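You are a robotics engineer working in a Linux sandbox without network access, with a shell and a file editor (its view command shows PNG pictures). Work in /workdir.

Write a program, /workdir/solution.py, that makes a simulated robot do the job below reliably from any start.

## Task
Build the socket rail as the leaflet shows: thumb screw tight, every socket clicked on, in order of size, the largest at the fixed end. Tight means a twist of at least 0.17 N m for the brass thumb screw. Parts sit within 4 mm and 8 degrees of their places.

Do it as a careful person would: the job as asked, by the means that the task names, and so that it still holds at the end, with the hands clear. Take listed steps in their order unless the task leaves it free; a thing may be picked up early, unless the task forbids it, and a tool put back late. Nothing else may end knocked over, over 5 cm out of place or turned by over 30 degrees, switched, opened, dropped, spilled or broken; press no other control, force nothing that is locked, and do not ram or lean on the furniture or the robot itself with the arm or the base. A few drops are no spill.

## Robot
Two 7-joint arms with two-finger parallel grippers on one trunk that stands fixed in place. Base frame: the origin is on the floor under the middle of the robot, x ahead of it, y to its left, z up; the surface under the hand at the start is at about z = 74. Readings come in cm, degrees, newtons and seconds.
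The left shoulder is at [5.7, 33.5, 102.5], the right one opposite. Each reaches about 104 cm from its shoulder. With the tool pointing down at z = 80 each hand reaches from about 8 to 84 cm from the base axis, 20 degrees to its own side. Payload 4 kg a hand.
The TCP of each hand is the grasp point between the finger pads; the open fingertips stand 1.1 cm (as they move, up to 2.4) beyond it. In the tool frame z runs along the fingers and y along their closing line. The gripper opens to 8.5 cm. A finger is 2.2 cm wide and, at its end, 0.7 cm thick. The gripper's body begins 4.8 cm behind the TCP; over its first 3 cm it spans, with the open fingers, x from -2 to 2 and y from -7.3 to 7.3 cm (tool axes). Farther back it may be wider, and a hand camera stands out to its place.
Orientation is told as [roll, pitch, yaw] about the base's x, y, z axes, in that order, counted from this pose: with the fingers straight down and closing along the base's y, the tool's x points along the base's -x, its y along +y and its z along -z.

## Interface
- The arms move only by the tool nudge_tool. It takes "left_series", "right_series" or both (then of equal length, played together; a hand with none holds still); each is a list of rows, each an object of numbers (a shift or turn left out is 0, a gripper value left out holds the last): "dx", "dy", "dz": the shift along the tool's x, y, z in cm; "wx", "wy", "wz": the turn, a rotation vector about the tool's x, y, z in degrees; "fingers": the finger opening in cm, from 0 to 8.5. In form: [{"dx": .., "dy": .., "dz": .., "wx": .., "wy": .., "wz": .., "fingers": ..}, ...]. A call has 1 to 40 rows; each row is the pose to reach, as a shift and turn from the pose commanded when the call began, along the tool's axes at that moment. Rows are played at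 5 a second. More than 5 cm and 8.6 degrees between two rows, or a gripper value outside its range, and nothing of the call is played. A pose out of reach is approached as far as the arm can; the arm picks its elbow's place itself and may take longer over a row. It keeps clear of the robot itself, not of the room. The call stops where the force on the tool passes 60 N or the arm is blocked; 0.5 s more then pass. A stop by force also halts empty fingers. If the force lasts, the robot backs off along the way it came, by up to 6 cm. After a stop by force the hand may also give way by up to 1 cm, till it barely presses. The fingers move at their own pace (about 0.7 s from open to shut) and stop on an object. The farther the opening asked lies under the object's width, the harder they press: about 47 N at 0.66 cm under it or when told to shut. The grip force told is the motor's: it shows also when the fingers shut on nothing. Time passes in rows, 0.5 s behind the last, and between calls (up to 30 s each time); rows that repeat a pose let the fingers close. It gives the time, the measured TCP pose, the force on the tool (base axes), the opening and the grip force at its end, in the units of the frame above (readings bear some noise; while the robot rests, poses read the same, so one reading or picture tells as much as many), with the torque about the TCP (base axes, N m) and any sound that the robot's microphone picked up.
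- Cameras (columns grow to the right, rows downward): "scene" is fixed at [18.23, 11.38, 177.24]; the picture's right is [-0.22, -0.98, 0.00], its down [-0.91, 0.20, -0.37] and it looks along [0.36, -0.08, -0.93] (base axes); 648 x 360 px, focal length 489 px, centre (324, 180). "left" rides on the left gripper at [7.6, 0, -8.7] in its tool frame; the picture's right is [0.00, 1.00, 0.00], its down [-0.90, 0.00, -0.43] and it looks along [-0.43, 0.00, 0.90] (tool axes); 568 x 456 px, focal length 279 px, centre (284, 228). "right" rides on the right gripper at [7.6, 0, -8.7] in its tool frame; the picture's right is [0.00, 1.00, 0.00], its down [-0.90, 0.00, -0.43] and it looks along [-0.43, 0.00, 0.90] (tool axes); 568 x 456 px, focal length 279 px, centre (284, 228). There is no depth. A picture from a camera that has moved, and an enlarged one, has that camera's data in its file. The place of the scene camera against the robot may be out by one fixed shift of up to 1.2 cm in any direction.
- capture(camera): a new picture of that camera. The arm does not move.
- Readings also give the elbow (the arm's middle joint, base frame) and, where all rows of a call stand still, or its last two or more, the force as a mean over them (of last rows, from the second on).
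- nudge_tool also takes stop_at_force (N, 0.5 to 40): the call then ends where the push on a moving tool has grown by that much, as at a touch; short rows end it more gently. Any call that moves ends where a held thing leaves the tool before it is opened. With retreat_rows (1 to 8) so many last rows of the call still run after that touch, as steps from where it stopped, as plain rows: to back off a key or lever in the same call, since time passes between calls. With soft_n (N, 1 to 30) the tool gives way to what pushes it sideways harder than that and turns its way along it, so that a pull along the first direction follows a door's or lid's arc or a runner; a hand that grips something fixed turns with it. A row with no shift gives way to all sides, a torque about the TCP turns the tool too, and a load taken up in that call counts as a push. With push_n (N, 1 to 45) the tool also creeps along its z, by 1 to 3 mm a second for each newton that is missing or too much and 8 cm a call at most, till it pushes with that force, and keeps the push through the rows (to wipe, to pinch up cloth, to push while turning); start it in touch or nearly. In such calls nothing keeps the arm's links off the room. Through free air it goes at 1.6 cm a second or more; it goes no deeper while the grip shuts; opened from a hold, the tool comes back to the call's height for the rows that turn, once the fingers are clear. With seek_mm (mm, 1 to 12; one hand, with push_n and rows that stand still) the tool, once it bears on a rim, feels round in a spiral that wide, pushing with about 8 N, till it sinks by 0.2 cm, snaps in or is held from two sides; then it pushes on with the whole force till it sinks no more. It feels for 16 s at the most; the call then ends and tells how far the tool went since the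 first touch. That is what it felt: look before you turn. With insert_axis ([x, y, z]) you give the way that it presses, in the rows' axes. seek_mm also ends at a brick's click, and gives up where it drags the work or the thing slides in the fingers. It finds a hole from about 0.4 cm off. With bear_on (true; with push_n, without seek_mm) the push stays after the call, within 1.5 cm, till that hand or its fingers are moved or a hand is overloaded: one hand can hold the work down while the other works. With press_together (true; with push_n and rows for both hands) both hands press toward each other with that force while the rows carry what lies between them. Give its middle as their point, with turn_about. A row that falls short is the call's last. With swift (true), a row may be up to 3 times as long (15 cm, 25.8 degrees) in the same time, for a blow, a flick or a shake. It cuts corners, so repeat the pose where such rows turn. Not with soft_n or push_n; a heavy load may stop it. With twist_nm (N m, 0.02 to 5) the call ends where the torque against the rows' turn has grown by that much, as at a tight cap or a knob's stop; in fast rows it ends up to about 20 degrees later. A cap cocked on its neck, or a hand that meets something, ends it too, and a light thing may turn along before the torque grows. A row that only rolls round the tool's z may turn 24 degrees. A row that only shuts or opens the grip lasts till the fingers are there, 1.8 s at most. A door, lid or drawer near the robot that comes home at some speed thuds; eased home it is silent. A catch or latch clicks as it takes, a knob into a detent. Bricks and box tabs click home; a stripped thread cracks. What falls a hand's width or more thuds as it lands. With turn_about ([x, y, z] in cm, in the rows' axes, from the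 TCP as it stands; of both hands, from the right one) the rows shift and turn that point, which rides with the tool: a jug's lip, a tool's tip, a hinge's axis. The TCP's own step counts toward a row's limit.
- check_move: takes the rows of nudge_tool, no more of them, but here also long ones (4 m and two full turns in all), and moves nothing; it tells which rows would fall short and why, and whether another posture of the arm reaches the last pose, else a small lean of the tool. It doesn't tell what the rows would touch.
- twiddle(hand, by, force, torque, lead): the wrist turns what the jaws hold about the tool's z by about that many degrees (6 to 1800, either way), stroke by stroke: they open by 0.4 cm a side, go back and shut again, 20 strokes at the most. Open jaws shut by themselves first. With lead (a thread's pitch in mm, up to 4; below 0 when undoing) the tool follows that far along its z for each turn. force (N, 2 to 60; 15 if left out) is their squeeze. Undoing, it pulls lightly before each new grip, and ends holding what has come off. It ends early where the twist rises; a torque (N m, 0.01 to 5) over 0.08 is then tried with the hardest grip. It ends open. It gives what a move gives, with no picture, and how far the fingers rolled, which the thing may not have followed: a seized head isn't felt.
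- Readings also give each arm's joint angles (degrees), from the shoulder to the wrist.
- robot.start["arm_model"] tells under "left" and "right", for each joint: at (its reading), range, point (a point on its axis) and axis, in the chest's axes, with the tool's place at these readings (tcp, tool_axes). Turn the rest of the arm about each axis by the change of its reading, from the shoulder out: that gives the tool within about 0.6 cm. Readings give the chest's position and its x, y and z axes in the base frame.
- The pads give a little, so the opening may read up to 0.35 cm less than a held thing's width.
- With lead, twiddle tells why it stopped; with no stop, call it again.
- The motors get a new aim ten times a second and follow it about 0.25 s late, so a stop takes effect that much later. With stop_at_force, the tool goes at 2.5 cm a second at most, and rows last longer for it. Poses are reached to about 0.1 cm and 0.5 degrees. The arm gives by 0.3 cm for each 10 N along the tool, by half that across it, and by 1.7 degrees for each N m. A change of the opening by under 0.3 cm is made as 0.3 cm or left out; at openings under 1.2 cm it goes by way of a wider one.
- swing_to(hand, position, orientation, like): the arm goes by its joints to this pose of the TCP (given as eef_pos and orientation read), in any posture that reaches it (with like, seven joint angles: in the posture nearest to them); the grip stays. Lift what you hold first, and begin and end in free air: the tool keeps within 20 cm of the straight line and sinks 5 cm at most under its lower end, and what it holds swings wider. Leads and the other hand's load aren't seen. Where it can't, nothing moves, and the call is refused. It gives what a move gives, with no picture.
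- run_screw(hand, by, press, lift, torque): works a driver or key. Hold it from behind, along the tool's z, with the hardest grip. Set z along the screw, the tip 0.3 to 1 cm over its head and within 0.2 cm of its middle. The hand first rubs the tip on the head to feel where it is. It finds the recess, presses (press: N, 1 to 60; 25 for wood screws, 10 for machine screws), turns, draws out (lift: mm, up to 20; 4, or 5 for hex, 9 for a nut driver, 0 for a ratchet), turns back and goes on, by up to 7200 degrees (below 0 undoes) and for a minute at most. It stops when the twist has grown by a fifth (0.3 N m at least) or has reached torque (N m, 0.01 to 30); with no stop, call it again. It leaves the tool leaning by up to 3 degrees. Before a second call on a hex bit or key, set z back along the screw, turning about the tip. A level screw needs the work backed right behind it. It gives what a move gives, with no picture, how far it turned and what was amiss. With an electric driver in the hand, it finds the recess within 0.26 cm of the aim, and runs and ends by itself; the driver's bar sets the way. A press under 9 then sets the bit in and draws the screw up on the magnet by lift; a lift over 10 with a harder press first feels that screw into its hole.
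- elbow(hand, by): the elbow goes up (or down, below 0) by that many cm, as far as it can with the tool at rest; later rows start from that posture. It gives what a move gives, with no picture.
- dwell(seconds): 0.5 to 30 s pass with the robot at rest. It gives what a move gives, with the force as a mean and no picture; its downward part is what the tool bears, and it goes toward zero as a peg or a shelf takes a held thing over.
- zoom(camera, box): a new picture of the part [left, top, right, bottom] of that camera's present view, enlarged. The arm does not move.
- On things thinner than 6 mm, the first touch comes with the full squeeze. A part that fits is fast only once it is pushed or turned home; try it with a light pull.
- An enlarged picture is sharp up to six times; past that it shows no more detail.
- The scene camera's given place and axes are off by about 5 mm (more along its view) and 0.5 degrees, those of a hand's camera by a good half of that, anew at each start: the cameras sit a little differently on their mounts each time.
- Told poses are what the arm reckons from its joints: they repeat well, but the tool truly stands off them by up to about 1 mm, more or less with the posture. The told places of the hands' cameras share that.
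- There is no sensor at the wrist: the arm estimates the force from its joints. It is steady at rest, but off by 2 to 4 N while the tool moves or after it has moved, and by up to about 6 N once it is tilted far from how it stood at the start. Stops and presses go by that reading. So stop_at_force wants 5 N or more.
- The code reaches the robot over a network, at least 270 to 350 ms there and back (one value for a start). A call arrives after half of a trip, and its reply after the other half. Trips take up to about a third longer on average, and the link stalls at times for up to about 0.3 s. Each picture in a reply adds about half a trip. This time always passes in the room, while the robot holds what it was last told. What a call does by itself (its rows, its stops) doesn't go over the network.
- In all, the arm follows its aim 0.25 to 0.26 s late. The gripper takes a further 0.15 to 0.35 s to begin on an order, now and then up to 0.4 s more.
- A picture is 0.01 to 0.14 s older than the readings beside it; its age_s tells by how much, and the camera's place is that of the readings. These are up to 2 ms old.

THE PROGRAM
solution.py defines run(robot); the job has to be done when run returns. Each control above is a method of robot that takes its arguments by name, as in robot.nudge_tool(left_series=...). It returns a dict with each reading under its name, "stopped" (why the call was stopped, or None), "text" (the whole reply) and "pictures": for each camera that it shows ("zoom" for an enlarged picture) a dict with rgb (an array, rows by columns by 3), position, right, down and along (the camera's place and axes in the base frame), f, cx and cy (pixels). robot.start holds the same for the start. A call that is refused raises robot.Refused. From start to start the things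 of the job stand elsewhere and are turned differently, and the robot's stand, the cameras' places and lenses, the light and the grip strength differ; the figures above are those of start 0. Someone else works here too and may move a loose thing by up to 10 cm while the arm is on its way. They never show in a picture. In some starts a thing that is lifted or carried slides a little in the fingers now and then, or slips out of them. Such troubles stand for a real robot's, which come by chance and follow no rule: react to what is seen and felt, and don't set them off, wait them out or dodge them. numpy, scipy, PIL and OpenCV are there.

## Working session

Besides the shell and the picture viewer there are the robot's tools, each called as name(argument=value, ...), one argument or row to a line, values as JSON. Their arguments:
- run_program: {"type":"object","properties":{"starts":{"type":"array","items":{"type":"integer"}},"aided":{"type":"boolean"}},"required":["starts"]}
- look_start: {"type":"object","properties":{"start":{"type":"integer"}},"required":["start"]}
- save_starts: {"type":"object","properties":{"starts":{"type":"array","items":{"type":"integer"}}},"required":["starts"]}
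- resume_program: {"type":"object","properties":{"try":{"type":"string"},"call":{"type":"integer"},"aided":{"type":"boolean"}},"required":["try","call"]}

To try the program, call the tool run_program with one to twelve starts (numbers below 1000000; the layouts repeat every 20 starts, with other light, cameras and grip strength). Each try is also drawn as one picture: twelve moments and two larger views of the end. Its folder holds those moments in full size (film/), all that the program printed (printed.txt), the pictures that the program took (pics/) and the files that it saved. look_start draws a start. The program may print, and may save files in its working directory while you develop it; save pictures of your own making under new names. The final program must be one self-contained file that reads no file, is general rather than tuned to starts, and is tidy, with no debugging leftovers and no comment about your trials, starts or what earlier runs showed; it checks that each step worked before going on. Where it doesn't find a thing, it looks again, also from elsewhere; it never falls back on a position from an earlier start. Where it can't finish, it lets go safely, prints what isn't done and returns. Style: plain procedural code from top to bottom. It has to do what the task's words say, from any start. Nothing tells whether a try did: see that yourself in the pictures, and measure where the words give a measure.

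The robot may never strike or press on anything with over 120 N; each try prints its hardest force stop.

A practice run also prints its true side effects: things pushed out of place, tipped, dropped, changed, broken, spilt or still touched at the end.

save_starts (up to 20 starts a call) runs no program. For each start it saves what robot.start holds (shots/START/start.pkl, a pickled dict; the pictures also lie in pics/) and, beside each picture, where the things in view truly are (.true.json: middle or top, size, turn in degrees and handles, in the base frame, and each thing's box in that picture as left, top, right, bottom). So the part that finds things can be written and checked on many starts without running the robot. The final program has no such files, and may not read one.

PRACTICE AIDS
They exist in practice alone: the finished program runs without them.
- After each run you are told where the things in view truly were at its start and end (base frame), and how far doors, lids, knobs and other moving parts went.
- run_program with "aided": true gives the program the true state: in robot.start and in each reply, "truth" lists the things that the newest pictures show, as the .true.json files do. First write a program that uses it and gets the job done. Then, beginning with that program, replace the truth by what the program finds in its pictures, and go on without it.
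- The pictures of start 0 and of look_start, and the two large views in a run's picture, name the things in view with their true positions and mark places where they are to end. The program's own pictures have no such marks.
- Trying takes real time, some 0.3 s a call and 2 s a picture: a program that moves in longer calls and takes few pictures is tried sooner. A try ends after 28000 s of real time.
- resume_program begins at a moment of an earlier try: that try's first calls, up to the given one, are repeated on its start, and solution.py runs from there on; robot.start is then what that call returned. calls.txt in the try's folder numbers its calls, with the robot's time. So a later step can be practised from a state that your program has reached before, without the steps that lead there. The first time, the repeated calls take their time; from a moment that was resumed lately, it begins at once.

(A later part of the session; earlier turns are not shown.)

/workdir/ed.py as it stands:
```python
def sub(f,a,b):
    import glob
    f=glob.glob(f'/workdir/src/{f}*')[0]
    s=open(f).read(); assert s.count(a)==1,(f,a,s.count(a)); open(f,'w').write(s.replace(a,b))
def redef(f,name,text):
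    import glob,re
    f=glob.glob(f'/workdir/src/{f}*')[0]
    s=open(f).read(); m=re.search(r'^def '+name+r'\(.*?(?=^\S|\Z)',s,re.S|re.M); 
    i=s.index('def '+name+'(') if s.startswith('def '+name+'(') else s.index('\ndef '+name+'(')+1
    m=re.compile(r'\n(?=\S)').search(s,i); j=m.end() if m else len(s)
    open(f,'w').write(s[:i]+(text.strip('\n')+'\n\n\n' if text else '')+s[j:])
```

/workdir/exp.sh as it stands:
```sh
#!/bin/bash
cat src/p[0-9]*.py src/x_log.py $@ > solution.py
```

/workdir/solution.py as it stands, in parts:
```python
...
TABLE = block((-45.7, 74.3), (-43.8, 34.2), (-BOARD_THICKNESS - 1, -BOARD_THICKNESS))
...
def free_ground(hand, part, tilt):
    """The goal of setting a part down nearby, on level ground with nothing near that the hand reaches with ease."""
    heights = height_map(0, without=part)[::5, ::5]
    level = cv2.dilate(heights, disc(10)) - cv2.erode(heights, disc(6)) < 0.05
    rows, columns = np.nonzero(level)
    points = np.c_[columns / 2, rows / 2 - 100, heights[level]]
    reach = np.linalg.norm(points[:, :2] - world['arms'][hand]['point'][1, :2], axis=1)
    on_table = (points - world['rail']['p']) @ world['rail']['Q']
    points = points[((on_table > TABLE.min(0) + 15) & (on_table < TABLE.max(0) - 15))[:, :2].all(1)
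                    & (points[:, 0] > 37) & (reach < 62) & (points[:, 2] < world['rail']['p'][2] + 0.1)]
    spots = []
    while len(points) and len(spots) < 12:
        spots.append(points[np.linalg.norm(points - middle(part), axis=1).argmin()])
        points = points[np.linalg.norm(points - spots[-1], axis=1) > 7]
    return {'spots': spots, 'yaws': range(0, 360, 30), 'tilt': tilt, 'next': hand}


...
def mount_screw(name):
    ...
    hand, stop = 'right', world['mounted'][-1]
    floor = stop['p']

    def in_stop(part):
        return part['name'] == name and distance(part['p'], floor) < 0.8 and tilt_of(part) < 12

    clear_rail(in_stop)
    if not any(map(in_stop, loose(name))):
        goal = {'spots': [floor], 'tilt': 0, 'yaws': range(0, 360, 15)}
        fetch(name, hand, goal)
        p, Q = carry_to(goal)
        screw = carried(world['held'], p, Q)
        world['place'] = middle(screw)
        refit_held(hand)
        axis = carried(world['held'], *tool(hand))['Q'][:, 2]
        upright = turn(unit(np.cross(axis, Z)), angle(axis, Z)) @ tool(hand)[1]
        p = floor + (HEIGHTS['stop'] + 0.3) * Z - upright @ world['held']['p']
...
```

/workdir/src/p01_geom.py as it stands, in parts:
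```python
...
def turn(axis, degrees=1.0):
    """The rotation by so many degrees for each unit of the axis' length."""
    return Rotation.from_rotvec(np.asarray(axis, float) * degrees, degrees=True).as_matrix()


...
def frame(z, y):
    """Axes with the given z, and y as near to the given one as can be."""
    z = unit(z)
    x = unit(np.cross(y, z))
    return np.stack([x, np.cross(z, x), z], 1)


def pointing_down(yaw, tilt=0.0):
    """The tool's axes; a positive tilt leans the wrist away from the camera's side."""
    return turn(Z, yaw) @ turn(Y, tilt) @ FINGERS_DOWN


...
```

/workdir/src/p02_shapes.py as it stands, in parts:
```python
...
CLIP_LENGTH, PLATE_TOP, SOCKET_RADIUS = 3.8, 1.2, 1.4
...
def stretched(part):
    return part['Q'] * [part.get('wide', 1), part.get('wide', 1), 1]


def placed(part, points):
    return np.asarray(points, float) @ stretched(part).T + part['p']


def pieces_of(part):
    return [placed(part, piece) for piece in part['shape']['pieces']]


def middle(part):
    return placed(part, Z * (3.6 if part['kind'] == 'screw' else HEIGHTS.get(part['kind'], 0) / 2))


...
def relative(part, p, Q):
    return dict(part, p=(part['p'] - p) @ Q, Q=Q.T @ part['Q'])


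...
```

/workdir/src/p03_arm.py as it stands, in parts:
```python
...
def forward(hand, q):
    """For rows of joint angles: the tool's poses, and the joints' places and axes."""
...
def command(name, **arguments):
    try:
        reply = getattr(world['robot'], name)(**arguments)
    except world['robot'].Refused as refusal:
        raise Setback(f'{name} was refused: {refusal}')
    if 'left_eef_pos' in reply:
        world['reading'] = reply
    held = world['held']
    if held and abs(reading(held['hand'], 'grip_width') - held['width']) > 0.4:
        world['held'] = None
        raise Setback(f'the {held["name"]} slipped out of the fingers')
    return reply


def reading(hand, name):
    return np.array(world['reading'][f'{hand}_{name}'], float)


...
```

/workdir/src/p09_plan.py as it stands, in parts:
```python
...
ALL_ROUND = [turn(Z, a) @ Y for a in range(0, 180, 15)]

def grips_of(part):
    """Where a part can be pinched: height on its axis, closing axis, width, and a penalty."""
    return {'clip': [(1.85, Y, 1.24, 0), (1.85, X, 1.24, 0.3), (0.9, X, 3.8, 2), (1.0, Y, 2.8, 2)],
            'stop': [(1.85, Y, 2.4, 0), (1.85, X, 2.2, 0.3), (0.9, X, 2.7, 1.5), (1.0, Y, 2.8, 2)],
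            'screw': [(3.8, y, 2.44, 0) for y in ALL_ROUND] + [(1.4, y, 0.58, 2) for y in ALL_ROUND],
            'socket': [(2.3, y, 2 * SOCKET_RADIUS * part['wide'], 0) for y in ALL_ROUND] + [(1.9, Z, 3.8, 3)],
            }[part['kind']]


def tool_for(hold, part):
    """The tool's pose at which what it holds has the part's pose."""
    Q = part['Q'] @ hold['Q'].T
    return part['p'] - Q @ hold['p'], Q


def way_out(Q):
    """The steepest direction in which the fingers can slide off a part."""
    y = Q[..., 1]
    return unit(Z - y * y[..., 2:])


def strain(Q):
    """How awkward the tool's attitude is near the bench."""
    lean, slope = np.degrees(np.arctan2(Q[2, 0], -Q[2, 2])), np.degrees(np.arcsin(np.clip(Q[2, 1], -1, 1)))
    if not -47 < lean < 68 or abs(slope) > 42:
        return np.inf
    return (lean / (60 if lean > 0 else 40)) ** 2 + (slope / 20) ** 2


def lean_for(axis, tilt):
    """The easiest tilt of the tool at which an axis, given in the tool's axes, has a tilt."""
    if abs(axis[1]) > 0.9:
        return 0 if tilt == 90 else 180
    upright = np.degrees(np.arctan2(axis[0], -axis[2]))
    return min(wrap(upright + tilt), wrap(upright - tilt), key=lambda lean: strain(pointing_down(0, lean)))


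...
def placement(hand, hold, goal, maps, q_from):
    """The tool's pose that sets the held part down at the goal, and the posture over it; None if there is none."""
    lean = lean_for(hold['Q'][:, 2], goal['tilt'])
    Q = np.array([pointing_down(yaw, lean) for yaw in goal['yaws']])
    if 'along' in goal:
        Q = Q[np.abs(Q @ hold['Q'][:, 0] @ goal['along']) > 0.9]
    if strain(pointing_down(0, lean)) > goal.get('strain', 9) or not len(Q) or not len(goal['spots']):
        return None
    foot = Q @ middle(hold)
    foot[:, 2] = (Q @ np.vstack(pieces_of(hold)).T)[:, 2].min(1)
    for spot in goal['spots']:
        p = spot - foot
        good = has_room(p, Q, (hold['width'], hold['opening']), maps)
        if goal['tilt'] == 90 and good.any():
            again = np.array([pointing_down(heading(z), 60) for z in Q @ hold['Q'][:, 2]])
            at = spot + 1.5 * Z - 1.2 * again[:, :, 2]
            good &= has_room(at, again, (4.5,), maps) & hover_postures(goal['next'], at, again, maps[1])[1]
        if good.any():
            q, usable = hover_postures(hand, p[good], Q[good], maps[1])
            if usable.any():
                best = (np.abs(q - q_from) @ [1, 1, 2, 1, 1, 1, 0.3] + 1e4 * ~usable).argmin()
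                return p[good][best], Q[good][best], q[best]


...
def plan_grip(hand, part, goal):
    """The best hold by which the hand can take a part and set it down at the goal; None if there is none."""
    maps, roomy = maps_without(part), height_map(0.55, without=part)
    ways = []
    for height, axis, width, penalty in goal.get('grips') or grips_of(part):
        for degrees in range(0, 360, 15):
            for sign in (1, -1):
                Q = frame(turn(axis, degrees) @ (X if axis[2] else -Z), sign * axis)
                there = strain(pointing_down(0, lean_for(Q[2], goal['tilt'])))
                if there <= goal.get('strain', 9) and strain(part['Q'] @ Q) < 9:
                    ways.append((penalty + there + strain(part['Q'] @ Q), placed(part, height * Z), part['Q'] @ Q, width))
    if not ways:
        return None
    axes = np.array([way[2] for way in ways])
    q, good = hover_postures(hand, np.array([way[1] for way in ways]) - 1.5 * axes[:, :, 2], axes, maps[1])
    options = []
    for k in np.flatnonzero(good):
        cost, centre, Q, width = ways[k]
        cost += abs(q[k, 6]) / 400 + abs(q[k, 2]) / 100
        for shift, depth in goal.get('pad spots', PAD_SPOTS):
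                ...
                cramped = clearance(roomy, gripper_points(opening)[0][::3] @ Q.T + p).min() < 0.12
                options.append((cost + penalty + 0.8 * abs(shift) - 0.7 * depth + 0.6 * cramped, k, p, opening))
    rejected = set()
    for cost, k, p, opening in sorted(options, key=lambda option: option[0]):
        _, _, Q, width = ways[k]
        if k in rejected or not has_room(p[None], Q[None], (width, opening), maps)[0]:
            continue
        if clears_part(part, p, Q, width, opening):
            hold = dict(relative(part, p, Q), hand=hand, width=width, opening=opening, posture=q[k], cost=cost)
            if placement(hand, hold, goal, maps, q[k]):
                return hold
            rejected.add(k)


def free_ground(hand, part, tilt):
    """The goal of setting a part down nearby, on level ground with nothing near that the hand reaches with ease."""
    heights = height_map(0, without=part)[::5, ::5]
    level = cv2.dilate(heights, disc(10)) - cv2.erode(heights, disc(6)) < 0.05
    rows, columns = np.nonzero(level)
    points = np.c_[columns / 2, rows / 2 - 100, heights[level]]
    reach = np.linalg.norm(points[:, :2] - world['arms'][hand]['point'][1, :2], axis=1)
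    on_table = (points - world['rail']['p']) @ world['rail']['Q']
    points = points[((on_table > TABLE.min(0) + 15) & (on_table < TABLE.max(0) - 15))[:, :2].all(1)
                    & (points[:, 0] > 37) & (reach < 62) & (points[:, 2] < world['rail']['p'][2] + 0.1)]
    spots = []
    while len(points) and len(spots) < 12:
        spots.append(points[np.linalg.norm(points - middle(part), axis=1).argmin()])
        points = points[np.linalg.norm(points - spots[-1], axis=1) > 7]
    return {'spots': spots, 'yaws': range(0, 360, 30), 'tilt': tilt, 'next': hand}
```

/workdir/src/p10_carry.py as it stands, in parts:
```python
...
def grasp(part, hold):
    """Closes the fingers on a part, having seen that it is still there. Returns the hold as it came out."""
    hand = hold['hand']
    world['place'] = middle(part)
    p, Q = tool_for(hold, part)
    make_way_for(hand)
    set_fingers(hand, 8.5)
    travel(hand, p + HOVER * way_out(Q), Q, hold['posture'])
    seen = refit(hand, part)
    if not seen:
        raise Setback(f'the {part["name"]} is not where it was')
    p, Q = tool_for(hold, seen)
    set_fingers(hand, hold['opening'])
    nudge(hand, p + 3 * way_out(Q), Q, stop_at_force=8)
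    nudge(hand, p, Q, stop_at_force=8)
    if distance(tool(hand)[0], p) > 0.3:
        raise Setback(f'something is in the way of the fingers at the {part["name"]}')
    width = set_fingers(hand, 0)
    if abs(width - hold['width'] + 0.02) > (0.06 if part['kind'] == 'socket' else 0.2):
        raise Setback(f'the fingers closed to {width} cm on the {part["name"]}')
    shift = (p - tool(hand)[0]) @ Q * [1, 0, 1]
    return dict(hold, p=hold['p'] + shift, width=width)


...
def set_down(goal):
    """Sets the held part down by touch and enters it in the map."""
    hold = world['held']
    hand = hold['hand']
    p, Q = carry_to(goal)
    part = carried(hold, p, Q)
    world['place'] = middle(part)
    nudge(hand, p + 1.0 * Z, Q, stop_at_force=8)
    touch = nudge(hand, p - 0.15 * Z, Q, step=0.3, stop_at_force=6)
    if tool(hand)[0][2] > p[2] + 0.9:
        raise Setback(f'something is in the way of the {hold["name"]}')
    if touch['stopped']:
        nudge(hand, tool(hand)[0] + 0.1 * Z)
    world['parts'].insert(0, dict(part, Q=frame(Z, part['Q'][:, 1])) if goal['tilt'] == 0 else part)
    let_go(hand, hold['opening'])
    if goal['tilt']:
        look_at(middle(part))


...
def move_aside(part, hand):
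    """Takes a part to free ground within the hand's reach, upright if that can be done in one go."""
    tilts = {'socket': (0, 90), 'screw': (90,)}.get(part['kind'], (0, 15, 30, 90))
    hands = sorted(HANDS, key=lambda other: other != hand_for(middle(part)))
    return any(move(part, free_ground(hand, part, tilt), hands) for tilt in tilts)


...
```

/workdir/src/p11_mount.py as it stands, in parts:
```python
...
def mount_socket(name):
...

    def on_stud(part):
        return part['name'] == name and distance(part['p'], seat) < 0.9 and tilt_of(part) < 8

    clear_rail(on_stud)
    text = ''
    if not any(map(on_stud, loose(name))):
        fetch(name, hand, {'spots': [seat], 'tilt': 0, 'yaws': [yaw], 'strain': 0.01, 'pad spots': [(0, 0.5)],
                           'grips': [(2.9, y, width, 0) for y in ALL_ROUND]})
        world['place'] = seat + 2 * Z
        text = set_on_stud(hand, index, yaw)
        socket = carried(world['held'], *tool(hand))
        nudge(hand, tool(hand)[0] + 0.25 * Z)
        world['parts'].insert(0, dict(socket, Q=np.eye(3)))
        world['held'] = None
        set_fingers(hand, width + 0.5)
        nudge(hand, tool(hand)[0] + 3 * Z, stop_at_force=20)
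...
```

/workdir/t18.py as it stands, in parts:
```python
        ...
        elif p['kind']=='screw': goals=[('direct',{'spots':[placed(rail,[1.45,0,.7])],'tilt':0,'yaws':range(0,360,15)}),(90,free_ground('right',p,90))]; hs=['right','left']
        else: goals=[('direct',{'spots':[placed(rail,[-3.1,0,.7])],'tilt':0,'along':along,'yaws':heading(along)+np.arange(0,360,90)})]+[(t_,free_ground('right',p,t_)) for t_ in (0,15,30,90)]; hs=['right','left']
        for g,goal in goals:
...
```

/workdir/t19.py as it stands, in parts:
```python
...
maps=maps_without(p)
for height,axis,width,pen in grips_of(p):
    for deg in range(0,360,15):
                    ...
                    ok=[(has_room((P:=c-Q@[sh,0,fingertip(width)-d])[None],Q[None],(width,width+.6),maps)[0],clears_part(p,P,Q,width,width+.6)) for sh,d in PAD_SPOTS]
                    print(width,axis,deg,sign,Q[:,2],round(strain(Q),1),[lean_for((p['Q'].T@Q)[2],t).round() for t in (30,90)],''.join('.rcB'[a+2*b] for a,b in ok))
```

View /workdir/m1.png

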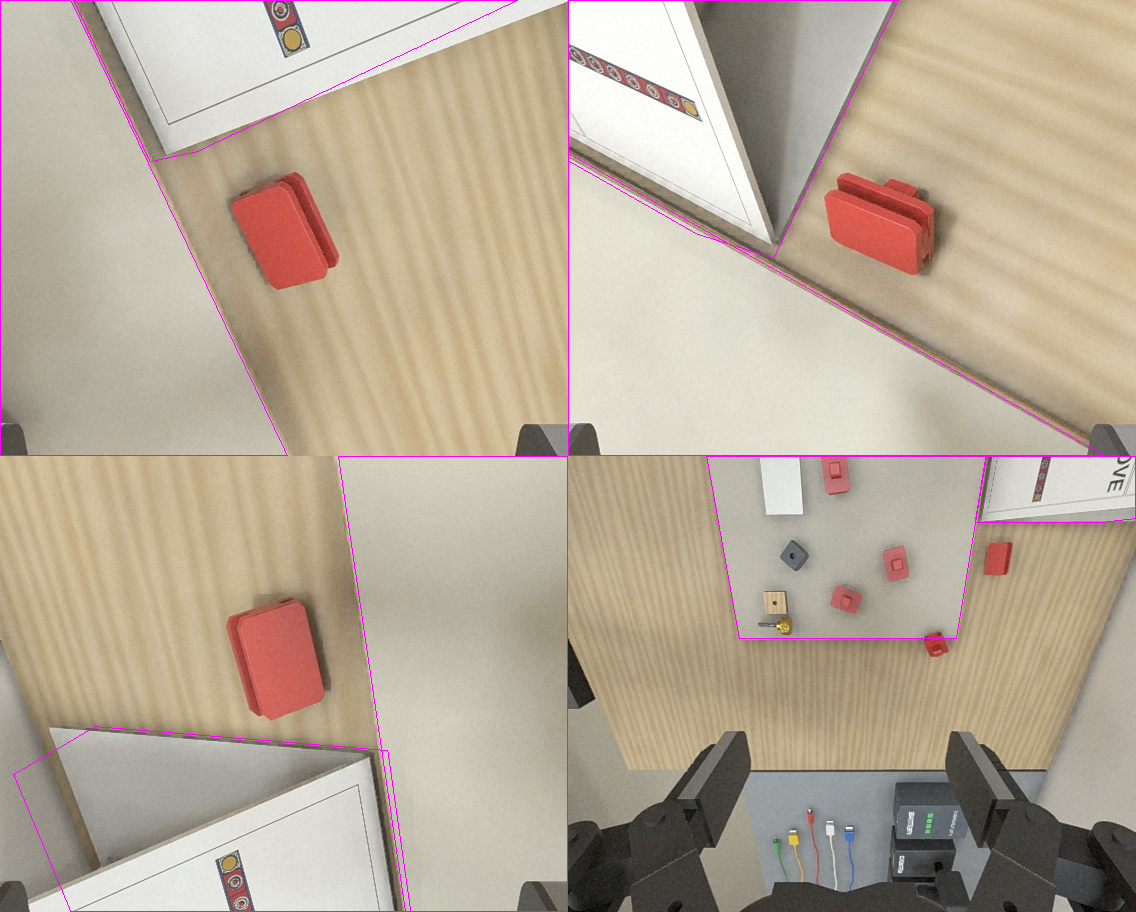

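```bash
cd /workdir && python3 - <<'E'
from ed import *
redef('p09','grips_of','''
def grips_of(part):
    """Where a part can be pinched by its faces: spot and closing axis in its own axes, width, and a penalty."""
    grips = {'clip': [(1.85, Y, 1.24, 0), (1.85, X, 1.24, 0.3), (0.9, X, 3.8, 2), (1.0, Y, 2.8, 2)],
             'stop': [(1.85, Y, 2.4, 0), (1.85, X, 2.2, 0.3), (0.9, X, 2.7, 1.5), (1.0, Y, 2.8, 2)],
             'screw': [(3.8, y, 2.44, 0) for y in ALL_ROUND] + [(1.4, y, 0.58, 2) for y in ALL_ROUND] + [(2.2, Z, 4.4, 3)],
             'socket': [(2.3, y, 2 * SOCKET_RADIUS * part['wide'], 0) for y in ALL_ROUND] + [(1.9, Z, 3.8, 3)]}
    return [(height * Z, *rest) for height, *rest in grips[part['kind']]]


def rough_grips(part):
    """Pinches of a part as a whole, from any side."""
    corners, centre = np.vstack(pieces_of(part)), middle(part)
    grips = []
    for axis in (turn(Z, a) @ turn(X, b) @ Y for a in range(0, 180, 15) for b in (-25, 0, 25)):
        low, high = np.sort((corners - centre) @ axis)[[0, -1]]
        spot = np.linalg.solve(stretched(part), centre + axis * (low + high) / 2 - part['p'])
        grips.append((spot, axis @ part['Q'], high - low, high - low))
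    return grips
''')
redef('p09','lean_for','''
def attitude_for(Q, tilt, now):
    """The easiest attitude of the tool that gives a part, held with the axes Q, a tilt; with None, the present one."""
    if tilt is None:
        return now
    if abs(Q[1, 2]) > 0.9:
        return pointing_down(0, 0 if tilt == 90 else 180)
    upright = np.degrees(np.arctan2(Q[0, 2], -Q[2, 2]))
    return min(pointing_down(0, upright + tilt), pointing_down(0, upright - tilt), key=strain)
''')
sub('p09','''    lean = lean_for(hold['Q'][:, 2], goal['tilt'])
    Q = np.array([pointing_down(yaw, lean) for yaw in goal['yaws']])
''','''    attitude = attitude_for(hold['Q'], goal['tilt'], forward(hand, q_from)[1][0])
    Q = turn(np.outer(goal['yaws'], Z)) @ attitude
''')
sub('p09','''if strain(pointing_down(0, lean)) > goal''','''if strain(attitude) > goal''')
sub('p09','''    for height, axis, width, penalty in goal.get('grips') or grips_of(part):
        for degrees in range(0, 360, 15):
            for sign in (1, -1):
                Q = frame(turn(axis, degrees) @ (X if axis[2] else -Z), sign * axis)
                there = strain(pointing_down(0, lean_for(Q[2], goal['tilt'])))
                if there <= goal.get('strain', 9) and strain(part['Q'] @ Q) < 9:
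                    ways.append((penalty + there + strain(part['Q'] @ Q), placed(part, height * Z), part['Q'] @ Q, width))
''','''    for spot, axis, width, penalty in goal.get('grips') or grips_of(part):
        downward = np.cross(axis, np.cross(axis, Z + 1e-6 * X))
        for z in turn(np.outer(range(0, 360, 15), axis)) @ downward:
            for Q in (part['Q'] @ frame(z, axis), part['Q'] @ frame(z, -axis)):
                if strain(Q) < 9:
                    there = strain(attitude_for(Q.T @ part['Q'], goal['tilt'], Q))
                    if there <= goal.get('strain', 9):
                        ways.append((penalty + there + strain(Q), placed(part, spot), Q, width))
''')
sub('p09','''            hold = dict(relative(part, p, Q), hand=hand, width=width, opening=opening, posture=q[k], cost=cost)
''','''            hold = dict(relative(part, p, Q), hand=hand, width=width, opening=opening, posture=q[k], cost=cost,
                        rough=goal['tilt'] is None)
''')
sub('p09','''    return {'spots': spots, 'yaws': range(0, 360, 30), 'tilt': tilt, 'next': hand}
''','''    return {'spots': spots, 'yaws': range(0, 360, 30), 'tilt': tilt, 'next': hand,
            'grips': rough_grips(part) if tilt is None else None}
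''')
sub('p10','''    if abs(width - hold['width'] + 0.02) > (0.06 if part['kind'] == 'socket' else 0.2):
''','''    tolerance = hold['width'] - 0.4 if hold.get('rough') else 0.06 if part['kind'] == 'socket' else 0.2
    if abs(width - hold['width'] + 0.02) > tolerance:
''')
sub('p10','''    if goal['tilt']:
''','''    if goal['tilt'] != 0:
''')
sub('p10','''for tilt in tilts)''','''for tilt in tilts + (None,))''')
sub('p11','''[(2.9, y, width, 0) for y''','''[(2.9 * Z, y, width, 0) for y''')
sub('p03','''    if held and abs(reading(held['hand'], 'grip_width') - held['width']) > 0.4:
''','''    if held and reading(held['hand'], 'grip_width') < 0.3:
''')
s=open('t18.py').read()
s=s.replace("(2.9,y,","(2.9*Z,y,").replace("(0,90)]","(0,90,None)]").replace("(0,15,30,90)]","(0,15,30,90,None)]")
open('t18.py','w').write(s)
E
python3 t18.py 012_start19 012_start10 012_start11 012_start12 | grep -v "t0 direct .* lean -*0 slope -*0"
```

```text
012_start19 Counter()
  clip      [ 74. -35.] t31 direct right w1.24 o1.3 c0.7 lean 28 slope 14 -> [ 54. -15.] -0 0.2s
  clip      [ 81. -23.] t124 None right w3.53 o0.6 c5.3 lean -25 slope 0 -> [ 67. -40.] -25 1.0s
  clip      [64. 12.] t0 direct right w1.24 o1.3 c0.7 lean 15 slope 0 -> [ 54. -15.] 15 0.2s
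  screw     [ 53. -32.] t90 90 right w4.40 o1.3 c2.6 lean -0 slope -0 -> [ 54. -38.] 0 0.4s
  socket 10 [73. 25.] t90 0 left w2.22 o1.3 c1.5 lean -30 slope 0 -> [53. 30.] 60 0.2s
  socket 13 [60. 11.] t90 0 left w2.35 o1.3 c1.5 lean -30 slope -0 -> [40. 10.] 60 0.2s
  socket 15 [73. 18.] t90 90 left w2.48 o1.3 c0.1 lean 0 slope 0 -> [60. 43.] 0 0.5s
  socket 17 [61. 36.] t90 0 left w2.67 o1.3 c1.3 lean -30 slope -0 -> [59. 35.] 60 0.2s
  socket 21 [67. 40.] t70 0 left w3.08 o1.3 c0.4 lean 55 slope 0 -> [67. 43.] -15 0.3s
012_start10 Counter({'socket 15': 1})
  clip      [ 66. -31.] t32 direct right w1.24 o1.3 c0.5 lean 32 slope 0 -> [ 54. -10.] -0 0.2s
  clip      [ 76. -30.] t33 direct right w1.24 o1.3 c1.8 lean 45 slope -15 -> [ 54. -10.] 15 0.2s
  screw     [ 42. -33.] t90 direct right w2.44 o1.3 c1.3 lean -30 slope -0 -> [54. -7.] 60 0.2s
  socket 10 [71. 34.] t90 90 left w2.22 o1.3 c-0.3 lean -0 slope 0 -> [56. 35.] 0 0.4s
  socket 13 [62. 19.] t90 90 left w2.35 o1.3 c-0.4 lean -0 slope -0 -> [61. 18.] 0 0.4s
  socket 17 [62. 41.] t90 0 left w2.67 o1.3 c1.2 lean 60 slope -0 -> [60. 40.] -30 0.2s
  socket 21 [68. 39.] t91 0 left w3.08 o1.3 c2.5 lean -31 slope 0 -> [56. 34.] 60 0.3s
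  stop      [43. -9.] t104 15 right w2.80 o1.3 c3.3 lean -29 slope 0 -> [40. -8.] 60 0.2s
012_start11 Counter()
  clip      [ 79. -22.] t31 direct right w1.24 o1.3 c2.1 lean 20 slope -19 -> [ 53. -10.] 45 0.2s
  clip      [75. -6.] t0 direct right w1.24 o1.3 c0.7 lean 30 slope 0 -> [ 54. -10.] 30 0.2s
  clip      [74.  8.] t0 direct right w1.24 o1.3 c0.9 lean 30 slope 0 -> [ 55. -10.] 30 0.2s
  screw     [ 43. -21.] t90 direct right w2.44 o1.3 c3.2 lean -45 slope 15 -> [53. -5.] 45 0.2s
  socket 10 [67. 34.] t90 0 left w2.22 o1.3 c2.0 lean -30 slope -0 -> [53. 36.] 60 0.2s
  socket 13 [61. 20.] t90 0 left w2.35 o1.3 c1.3 lean -30 slope 0 -> [60. 18.] 60 0.2s
  socket 15 [72. 23.] t91 0 left w2.48 o1.3 c1.5 lean 46 slope 0 -> [60. 12.] -45 0.2s
  socket 17 [61. 45.] t110 90 left w2.67 o1.3 c0.1 lean -6 slope 14 -> [60. 48.] 15 0.4s
  socket 21 [69. 42.] t91 90 left w3.08 o1.3 c-0.6 lean -1 slope -0 -> [58. 52.] -0 0.5s
012_start12 Counter()
  clip      [ 76. -30.] t36 direct right w1.24 o1.3 c1.8 lean 47 slope -18 -> [ 59. -10.] 15 0.2s
  clip      [ 83. -27.] t0 direct right w1.24 o1.3 c0.4 lean 15 slope 0 -> [ 59. -10.] 15 0.2s
  clip      [72. 13.] t0 direct right w1.24 o1.3 c0.7 lean 30 slope 0 -> [ 59. -10.] 30 0.2s
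  clip      [79. 14.] t0 direct right w1.24 o1.3 c2.7 lean 60 slope 0 -> [ 58. -10.] 60 0.2s
  screw     [ 43. -25.] t90 direct right w2.44 o1.3 c1.0 lean -30 slope -0 -> [59. -7.] 60 0.2s
  socket 10 [73. 34.] t90 90 left w2.22 o1.3 c-0.6 lean -0 slope 0 -> [58. 35.] -0 0.4s
  socket 13 [65. 20.] t90 90 left w2.35 o1.3 c-0.6 lean -0 slope 0 -> [58. 35.] -0 0.4s
  socket 15 [72. 24.] t90 90 left w2.48 o1.3 c-0.3 lean -0 slope -0 -> [58. 35.] -0 0.4s
  socket 17 [64. 38.] t90 0 left w2.67 o1.3 c1.4 lean -30 slope 0 -> [63. 38.] 60 0.2s
  socket 21 [72. 41.] t91 0 left w3.08 o1.3 c0.8 lean -31 slope 0 -> [65. 48.] 60 0.2s
```

```bash
cd /workdir && python3 - <<'E'
from ed import *
sub('p11',"'yaws': range(0, 360, 15)}","'yaws': range(0, 360, 15), 'strain': 0.6}")
sub('p09',"TABLE.min(0) + 15) & (on_table < TABLE.max(0) - 15)","TABLE.min(0) + 18) & (on_table < TABLE.max(0) - 18)")
E
./exp.sh
```

```text
(no output)
```

run_program(
  starts=[0,1],
)

```text
start 0: the program ran to its end; ended at 3130 s after 1561 calls; force stops 0; side effects: none; picture: runs/013_start0/film.png
truly, at the start (base frame, cm): red rail clip middle [65.8, -2.1, 76.4], turned -4.0 degrees; red rail clip middle [72.9, 0.2, 76.4], turned 50.0 degrees; red rail clip middle [68.4, -36.6, 75.2], turned -107.0 degrees; red rail clip middle [59.8, -31.2, 76.4], turned 52.0 degrees; red rail clip middle [62.3, -13.0, 76.4], turned -149.0 degrees; red rail clip middle [63.7, 3.9, 76.4], turned -110.0 degrees; red rail clip middle [70.1, -28.3, 76.4], turned -80.0 degrees; red rail clip middle [78.8, -29.5, 76.0], turned -173.0 degrees; black rail stop middle [45.9, -7.0, 76.3], turned -133.0 degrees; twenty-four millimetre impact socket middle [62.2, 26.7, 77.1], turned -90.0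 degrees; twenty-two millimetre impact socket middle [70.1, 8.3, 77.1], turned -36.0 degrees; twenty-one millimetre impact socket middle [69.9, 35.8, 76.7], turned -134.0 degrees; nineteen millimetre impact socket middle [62.2, 20.1, 77.1], turned -90.0 degrees; seventeen millimetre impact socket middle [60.8, 39.6, 75.3], turned -12.0 degrees; fifteen millimetre impact socket middle [68.8, 20.1, 77.1], turned -90.0 degrees; thirteen millimetre impact socket middle [60.7, 10.9, 76.4], turned -70.0 degrees
truly, at the end (base frame, cm): red rail clip middle [54.4, 15.2, 77.1], turned -90.0 degrees; red rail clip middle [54.3, -3.9, 77.1], turned 90.0 degrees; red rail clip middle [54.3, 3.8, 77.1], turned -90.0 degrees; red rail clip middle [54.3, 7.6, 77.1], turned 90.0 degrees; red rail clip middle [54.4, 19.1, 77.1], turned -90.0 degrees; red rail clip middle [54.3, 11.4, 77.1], turned -90.0 degrees; red rail clip middle [54.2, 0.0, 77.1], turned -90.0 degrees; red rail clip middle [54.3, -7.7, 77.1], turned -90.0 degrees; black rail stop middle [54.2, -10.9, 77.0], turned -90.0 degrees; twenty-four millimetre impact socket middle [54.4, 19.1, 79.0], turned 179.0 degrees; twenty-two millimetre impact socket middle [54.4, 15.2, 79.0], turned -92.0 degrees; twenty-one millimetre impact socket middle [54.3, 11.4, 79.0], turned 0.0 degrees; nineteen millimetre impact socket middle [54.3, 7.6, 79.0], turned 178.0 degrees; seventeen millimetre impact socket middle [54.3, 3.8, 79.0], turned 87.0 degrees; fifteen millimetre impact socket middle [54.2, 0.0, 79.0], turned 177.0 degrees; thirteen millimetre impact socket middle [54.3, -3.9, 79.0], turned 0.0 degrees
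clip: the fingers closed to 0.0 cm on the clip
socket 21: swing_to was refused: it found no way there; nothing moved
socket 21: swing_to was refused: it found no way there; nothing moved
socket 17: swing_to was refused: it found no way there; nothing moved
socket 17: swing_to was refused: it found no way there; nothing moved
socket 10: swing_to was refused: it found no way there; nothing moved
socket 10: swing_to was refused: it found no way there; nothing moved
socket 10: swing_to was refused: it found no way there; nothing moved
socket 10: swing_to was refused: it found no way there; nothing moved
socket 10: swing_to was refused: it found no way there; nothing moved
socket 10: swing_to was refused: it found no way there; nothing moved
socket 10: swing_to was refused: it found no way there; nothing moved
socket 10: swing_to was refused: it found no way there; nothing moved
Not mounted: socket 10
calls 1561 views 238 cpu 47

start 1: the program ran to its end; ended at 3896 s after 1932 calls; force stops 1, the hardest at 60 N; side effects: none; picture: runs/013_start1/film.png
truly, at the start (base frame, cm): red rail clip middle [68.3, 3.9, 76.4], turned 177.0 degrees; red rail clip middle [64.8, -10.6, 76.4], turned 42.0 degrees; red rail clip middle [74.9, -28.0, 76.4], turned 25.0 degrees; red rail clip middle [76.4, -37.8, 76.4], turned 48.0 degrees; red rail clip middle [74.4, -18.5, 76.4], turned -140.0 degrees; red rail clip middle [64.0, -3.5, 76.4], turned -159.0 degrees; red rail clip middle [60.7, -40.1, 76.1], turned 74.0 degrees; red rail clip middle [65.7, -33.5, 76.4], turned 66.0 degrees; black rail stop middle [44.4, -25.8, 75.8], turned -127.0 degrees; twenty-four millimetre impact socket middle [64.0, 21.7, 77.1], turned 99.0 degrees; twenty-two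 millimetre impact socket middle [68.8, 8.5, 77.1], turned -90.0 degrees; twenty-one millimetre impact socket middle [67.9, 34.9, 75.5], turned 104.0 degrees; nineteen millimetre impact socket middle [59.9, 14.5, 76.6], turned -87.0 degrees; seventeen millimetre impact socket middle [61.2, 32.0, 76.5], turned -170.0 degrees; fifteen millimetre impact socket middle [71.8, 15.3, 76.4], turned 36.0 degrees; thirteen millimetre impact socket middle [62.2, 5.8, 76.4], turned 147.0 degrees
truly, at the end (base frame, cm): red rail clip middle [54.2, -8.8, 77.1], turned 91.0 degrees; red rail clip middle [54.3, 14.2, 77.1], turned 90.0 degrees; red rail clip middle [54.2, -4.9, 77.1], turned 90.0 degrees; red rail clip middle [54.3, 10.4, 77.1], turned 90.0 degrees; red rail clip middle [54.3, -12.6, 77.1], turned -89.0 degrees; red rail clip middle [54.3, 2.8, 77.1], turned 90.0 degrees; red rail clip middle [54.3, -1.1, 77.1], turned 90.0 degrees; red rail clip middle [54.2, 6.6, 77.1], turned 90.0 degrees; black rail stop middle [54.2, -15.9, 77.0], turned -89.0 degrees; twenty-four millimetre impact socket middle [54.3, 14.2, 79.0], turned -1.0 degrees; twenty-two millimetre impact socket middle [54.3, 10.4, 79.0], turned 177.0 degrees; twenty-one millimetre impact socket middle [54.2, 6.6, 79.0], turned 89.0 degrees; nineteen millimetre impact socket middle [54.3, 2.8, 79.0], turned 0.0 degrees; seventeen millimetre impact socket middle [54.3, -1.1, 79.0], turned -1.0 degrees; fifteen millimetre impact socket middle [54.2, -4.9, 79.0], turned 1.0 degrees; thirteen millimetre impact socket middle [62.3, 5.8, 76.4], turned -113.0 degrees
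clip: the clip is not where it was
socket 21: swing_to was refused: it found no way there; nothing moved
socket 17: swing_to was refused: it found no way there; nothing moved
socket 15: the socket 15 does not show at its place
socket 15: the socket 15 is not to be found
socket 15: the socket 15 is not to be found
socket 15: the socket 15 is not to be found
socket 15: the socket 15 is not to be found
socket 15: the socket 15 is not to be found
socket 15: the socket 15 is not to be found
socket 15: the socket 15 is not to be found
Not mounted: socket 15, socket 13, socket 10
calls 1932 views 407 cpu 74
```

```bash
cd /workdir && wc -l runs/013_start0/trace.txt && grep -n "rail \|mount_\|!!" runs/013_start0/trace.txt | cut -c1-150 | head -70
```

```text
1646 runs/013_start0/trace.txt
7:> locate_rail #15
26: = rail [ 54.22 -12.32  75.22] 89.99628779616584 0.6712993759053864 [ 0.04 -0.01  0.01  0.06  0.03 -0.04 -0.02  0.01  0.02  0.08]
130:> mount_runner #244 clip
156:  !! the fingers closed to 0.0 cm on the clip
157: !! the fingers closed to 0.0 cm on the clip
185:> mount_runner #303 clip
257:> mount_runner #356 clip
323:> mount_runner #409 clip
372:> mount_runner #444 clip
419:> mount_runner #475 clip
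464:> mount_runner #507 clip
506:> mount_runner #537 clip
547:> mount_runner #571 clip
585:> mount_runner #605 stop
623:> mount_screw #633 screw
689:> mount_socket #692 socket 24
739:> mount_socket #735 socket 22
790:> mount_socket #781 socket 21
807:   !! swing_to was refused: it found no way there; nothing moved
808:  !! swing_to was refused: it found no way there; nothing moved
809: !! swing_to was refused: it found no way there; nothing moved
831:> mount_socket #821 socket 21
848:   !! swing_to was refused: it found no way there; nothing moved
849:  !! swing_to was refused: it found no way there; nothing moved
850: !! swing_to was refused: it found no way there; nothing moved
854:  !! swing_to was refused: it found no way there; nothing moved
865:> mount_socket #867 socket 21
909:> mount_socket #902 socket 19
953:> mount_socket #937 socket 17
1000:   !! swing_to was refused: it found no way there; nothing moved
1001:  !! swing_to was refused: it found no way there; nothing moved
1002: !! swing_to was refused: it found no way there; nothing moved
1006:  !! swing_to was refused: it found no way there; nothing moved
1017:> mount_socket #1003 socket 17
1065:   !! swing_to was refused: it found no way there; nothing moved
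1066:  !! swing_to was refused: it found no way there; nothing moved
1067: !! swing_to was refused: it found no way there; nothing moved
1071:  !! swing_to was refused: it found no way there; nothing moved
1082:> mount_socket #1068 socket 17
1176:> mount_socket #1150 socket 15
1224:> mount_socket #1189 socket 13
1296:> mount_socket #1254 socket 10
1344:   !! swing_to was refused: it found no way there; nothing moved
1345:  !! swing_to was refused: it found no way there; nothing moved
1346: !! swing_to was refused: it found no way there; nothing moved
1368:> mount_socket #1317 socket 10
1385:   !! swing_to was refused: it found no way there; nothing moved
1386:  !! swing_to was refused: it found no way there; nothing moved
1387: !! swing_to was refused: it found no way there; nothing moved
1409:> mount_socket #1353 socket 10
1426:   !! swing_to was refused: it found no way there; nothing moved
1427:  !! swing_to was refused: it found no way there; nothing moved
1428: !! swing_to was refused: it found no way there; nothing moved
1450:> mount_socket #1389 socket 10
1467:   !! swing_to was refused: it found no way there; nothing moved
1468:  !! swing_to was refused: it found no way there; nothing moved
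1469: !! swing_to was refused: it found no way there; nothing moved
1491:> mount_socket #1425 socket 10
1508:   !! swing_to was refused: it found no way there; nothing moved
1509:  !! swing_to was refused: it found no way there; nothing moved
1510: !! swing_to was refused: it found no way there; nothing moved
1532:> mount_socket #1461 socket 10
1549:   !! swing_to was refused: it found no way there; nothing moved
1550:  !! swing_to was refused: it found no way there; nothing moved
1551: !! swing_to was refused: it found no way there; nothing moved
1573:> mount_socket #1497 socket 10
1590:   !! swing_to was refused: it found no way there; nothing moved
1591:  !! swing_to was refused: it found no way there; nothing moved
1592: !! swing_to was refused: it found no way there; nothing moved
1613:> mount_socket #1532 socket 10
```

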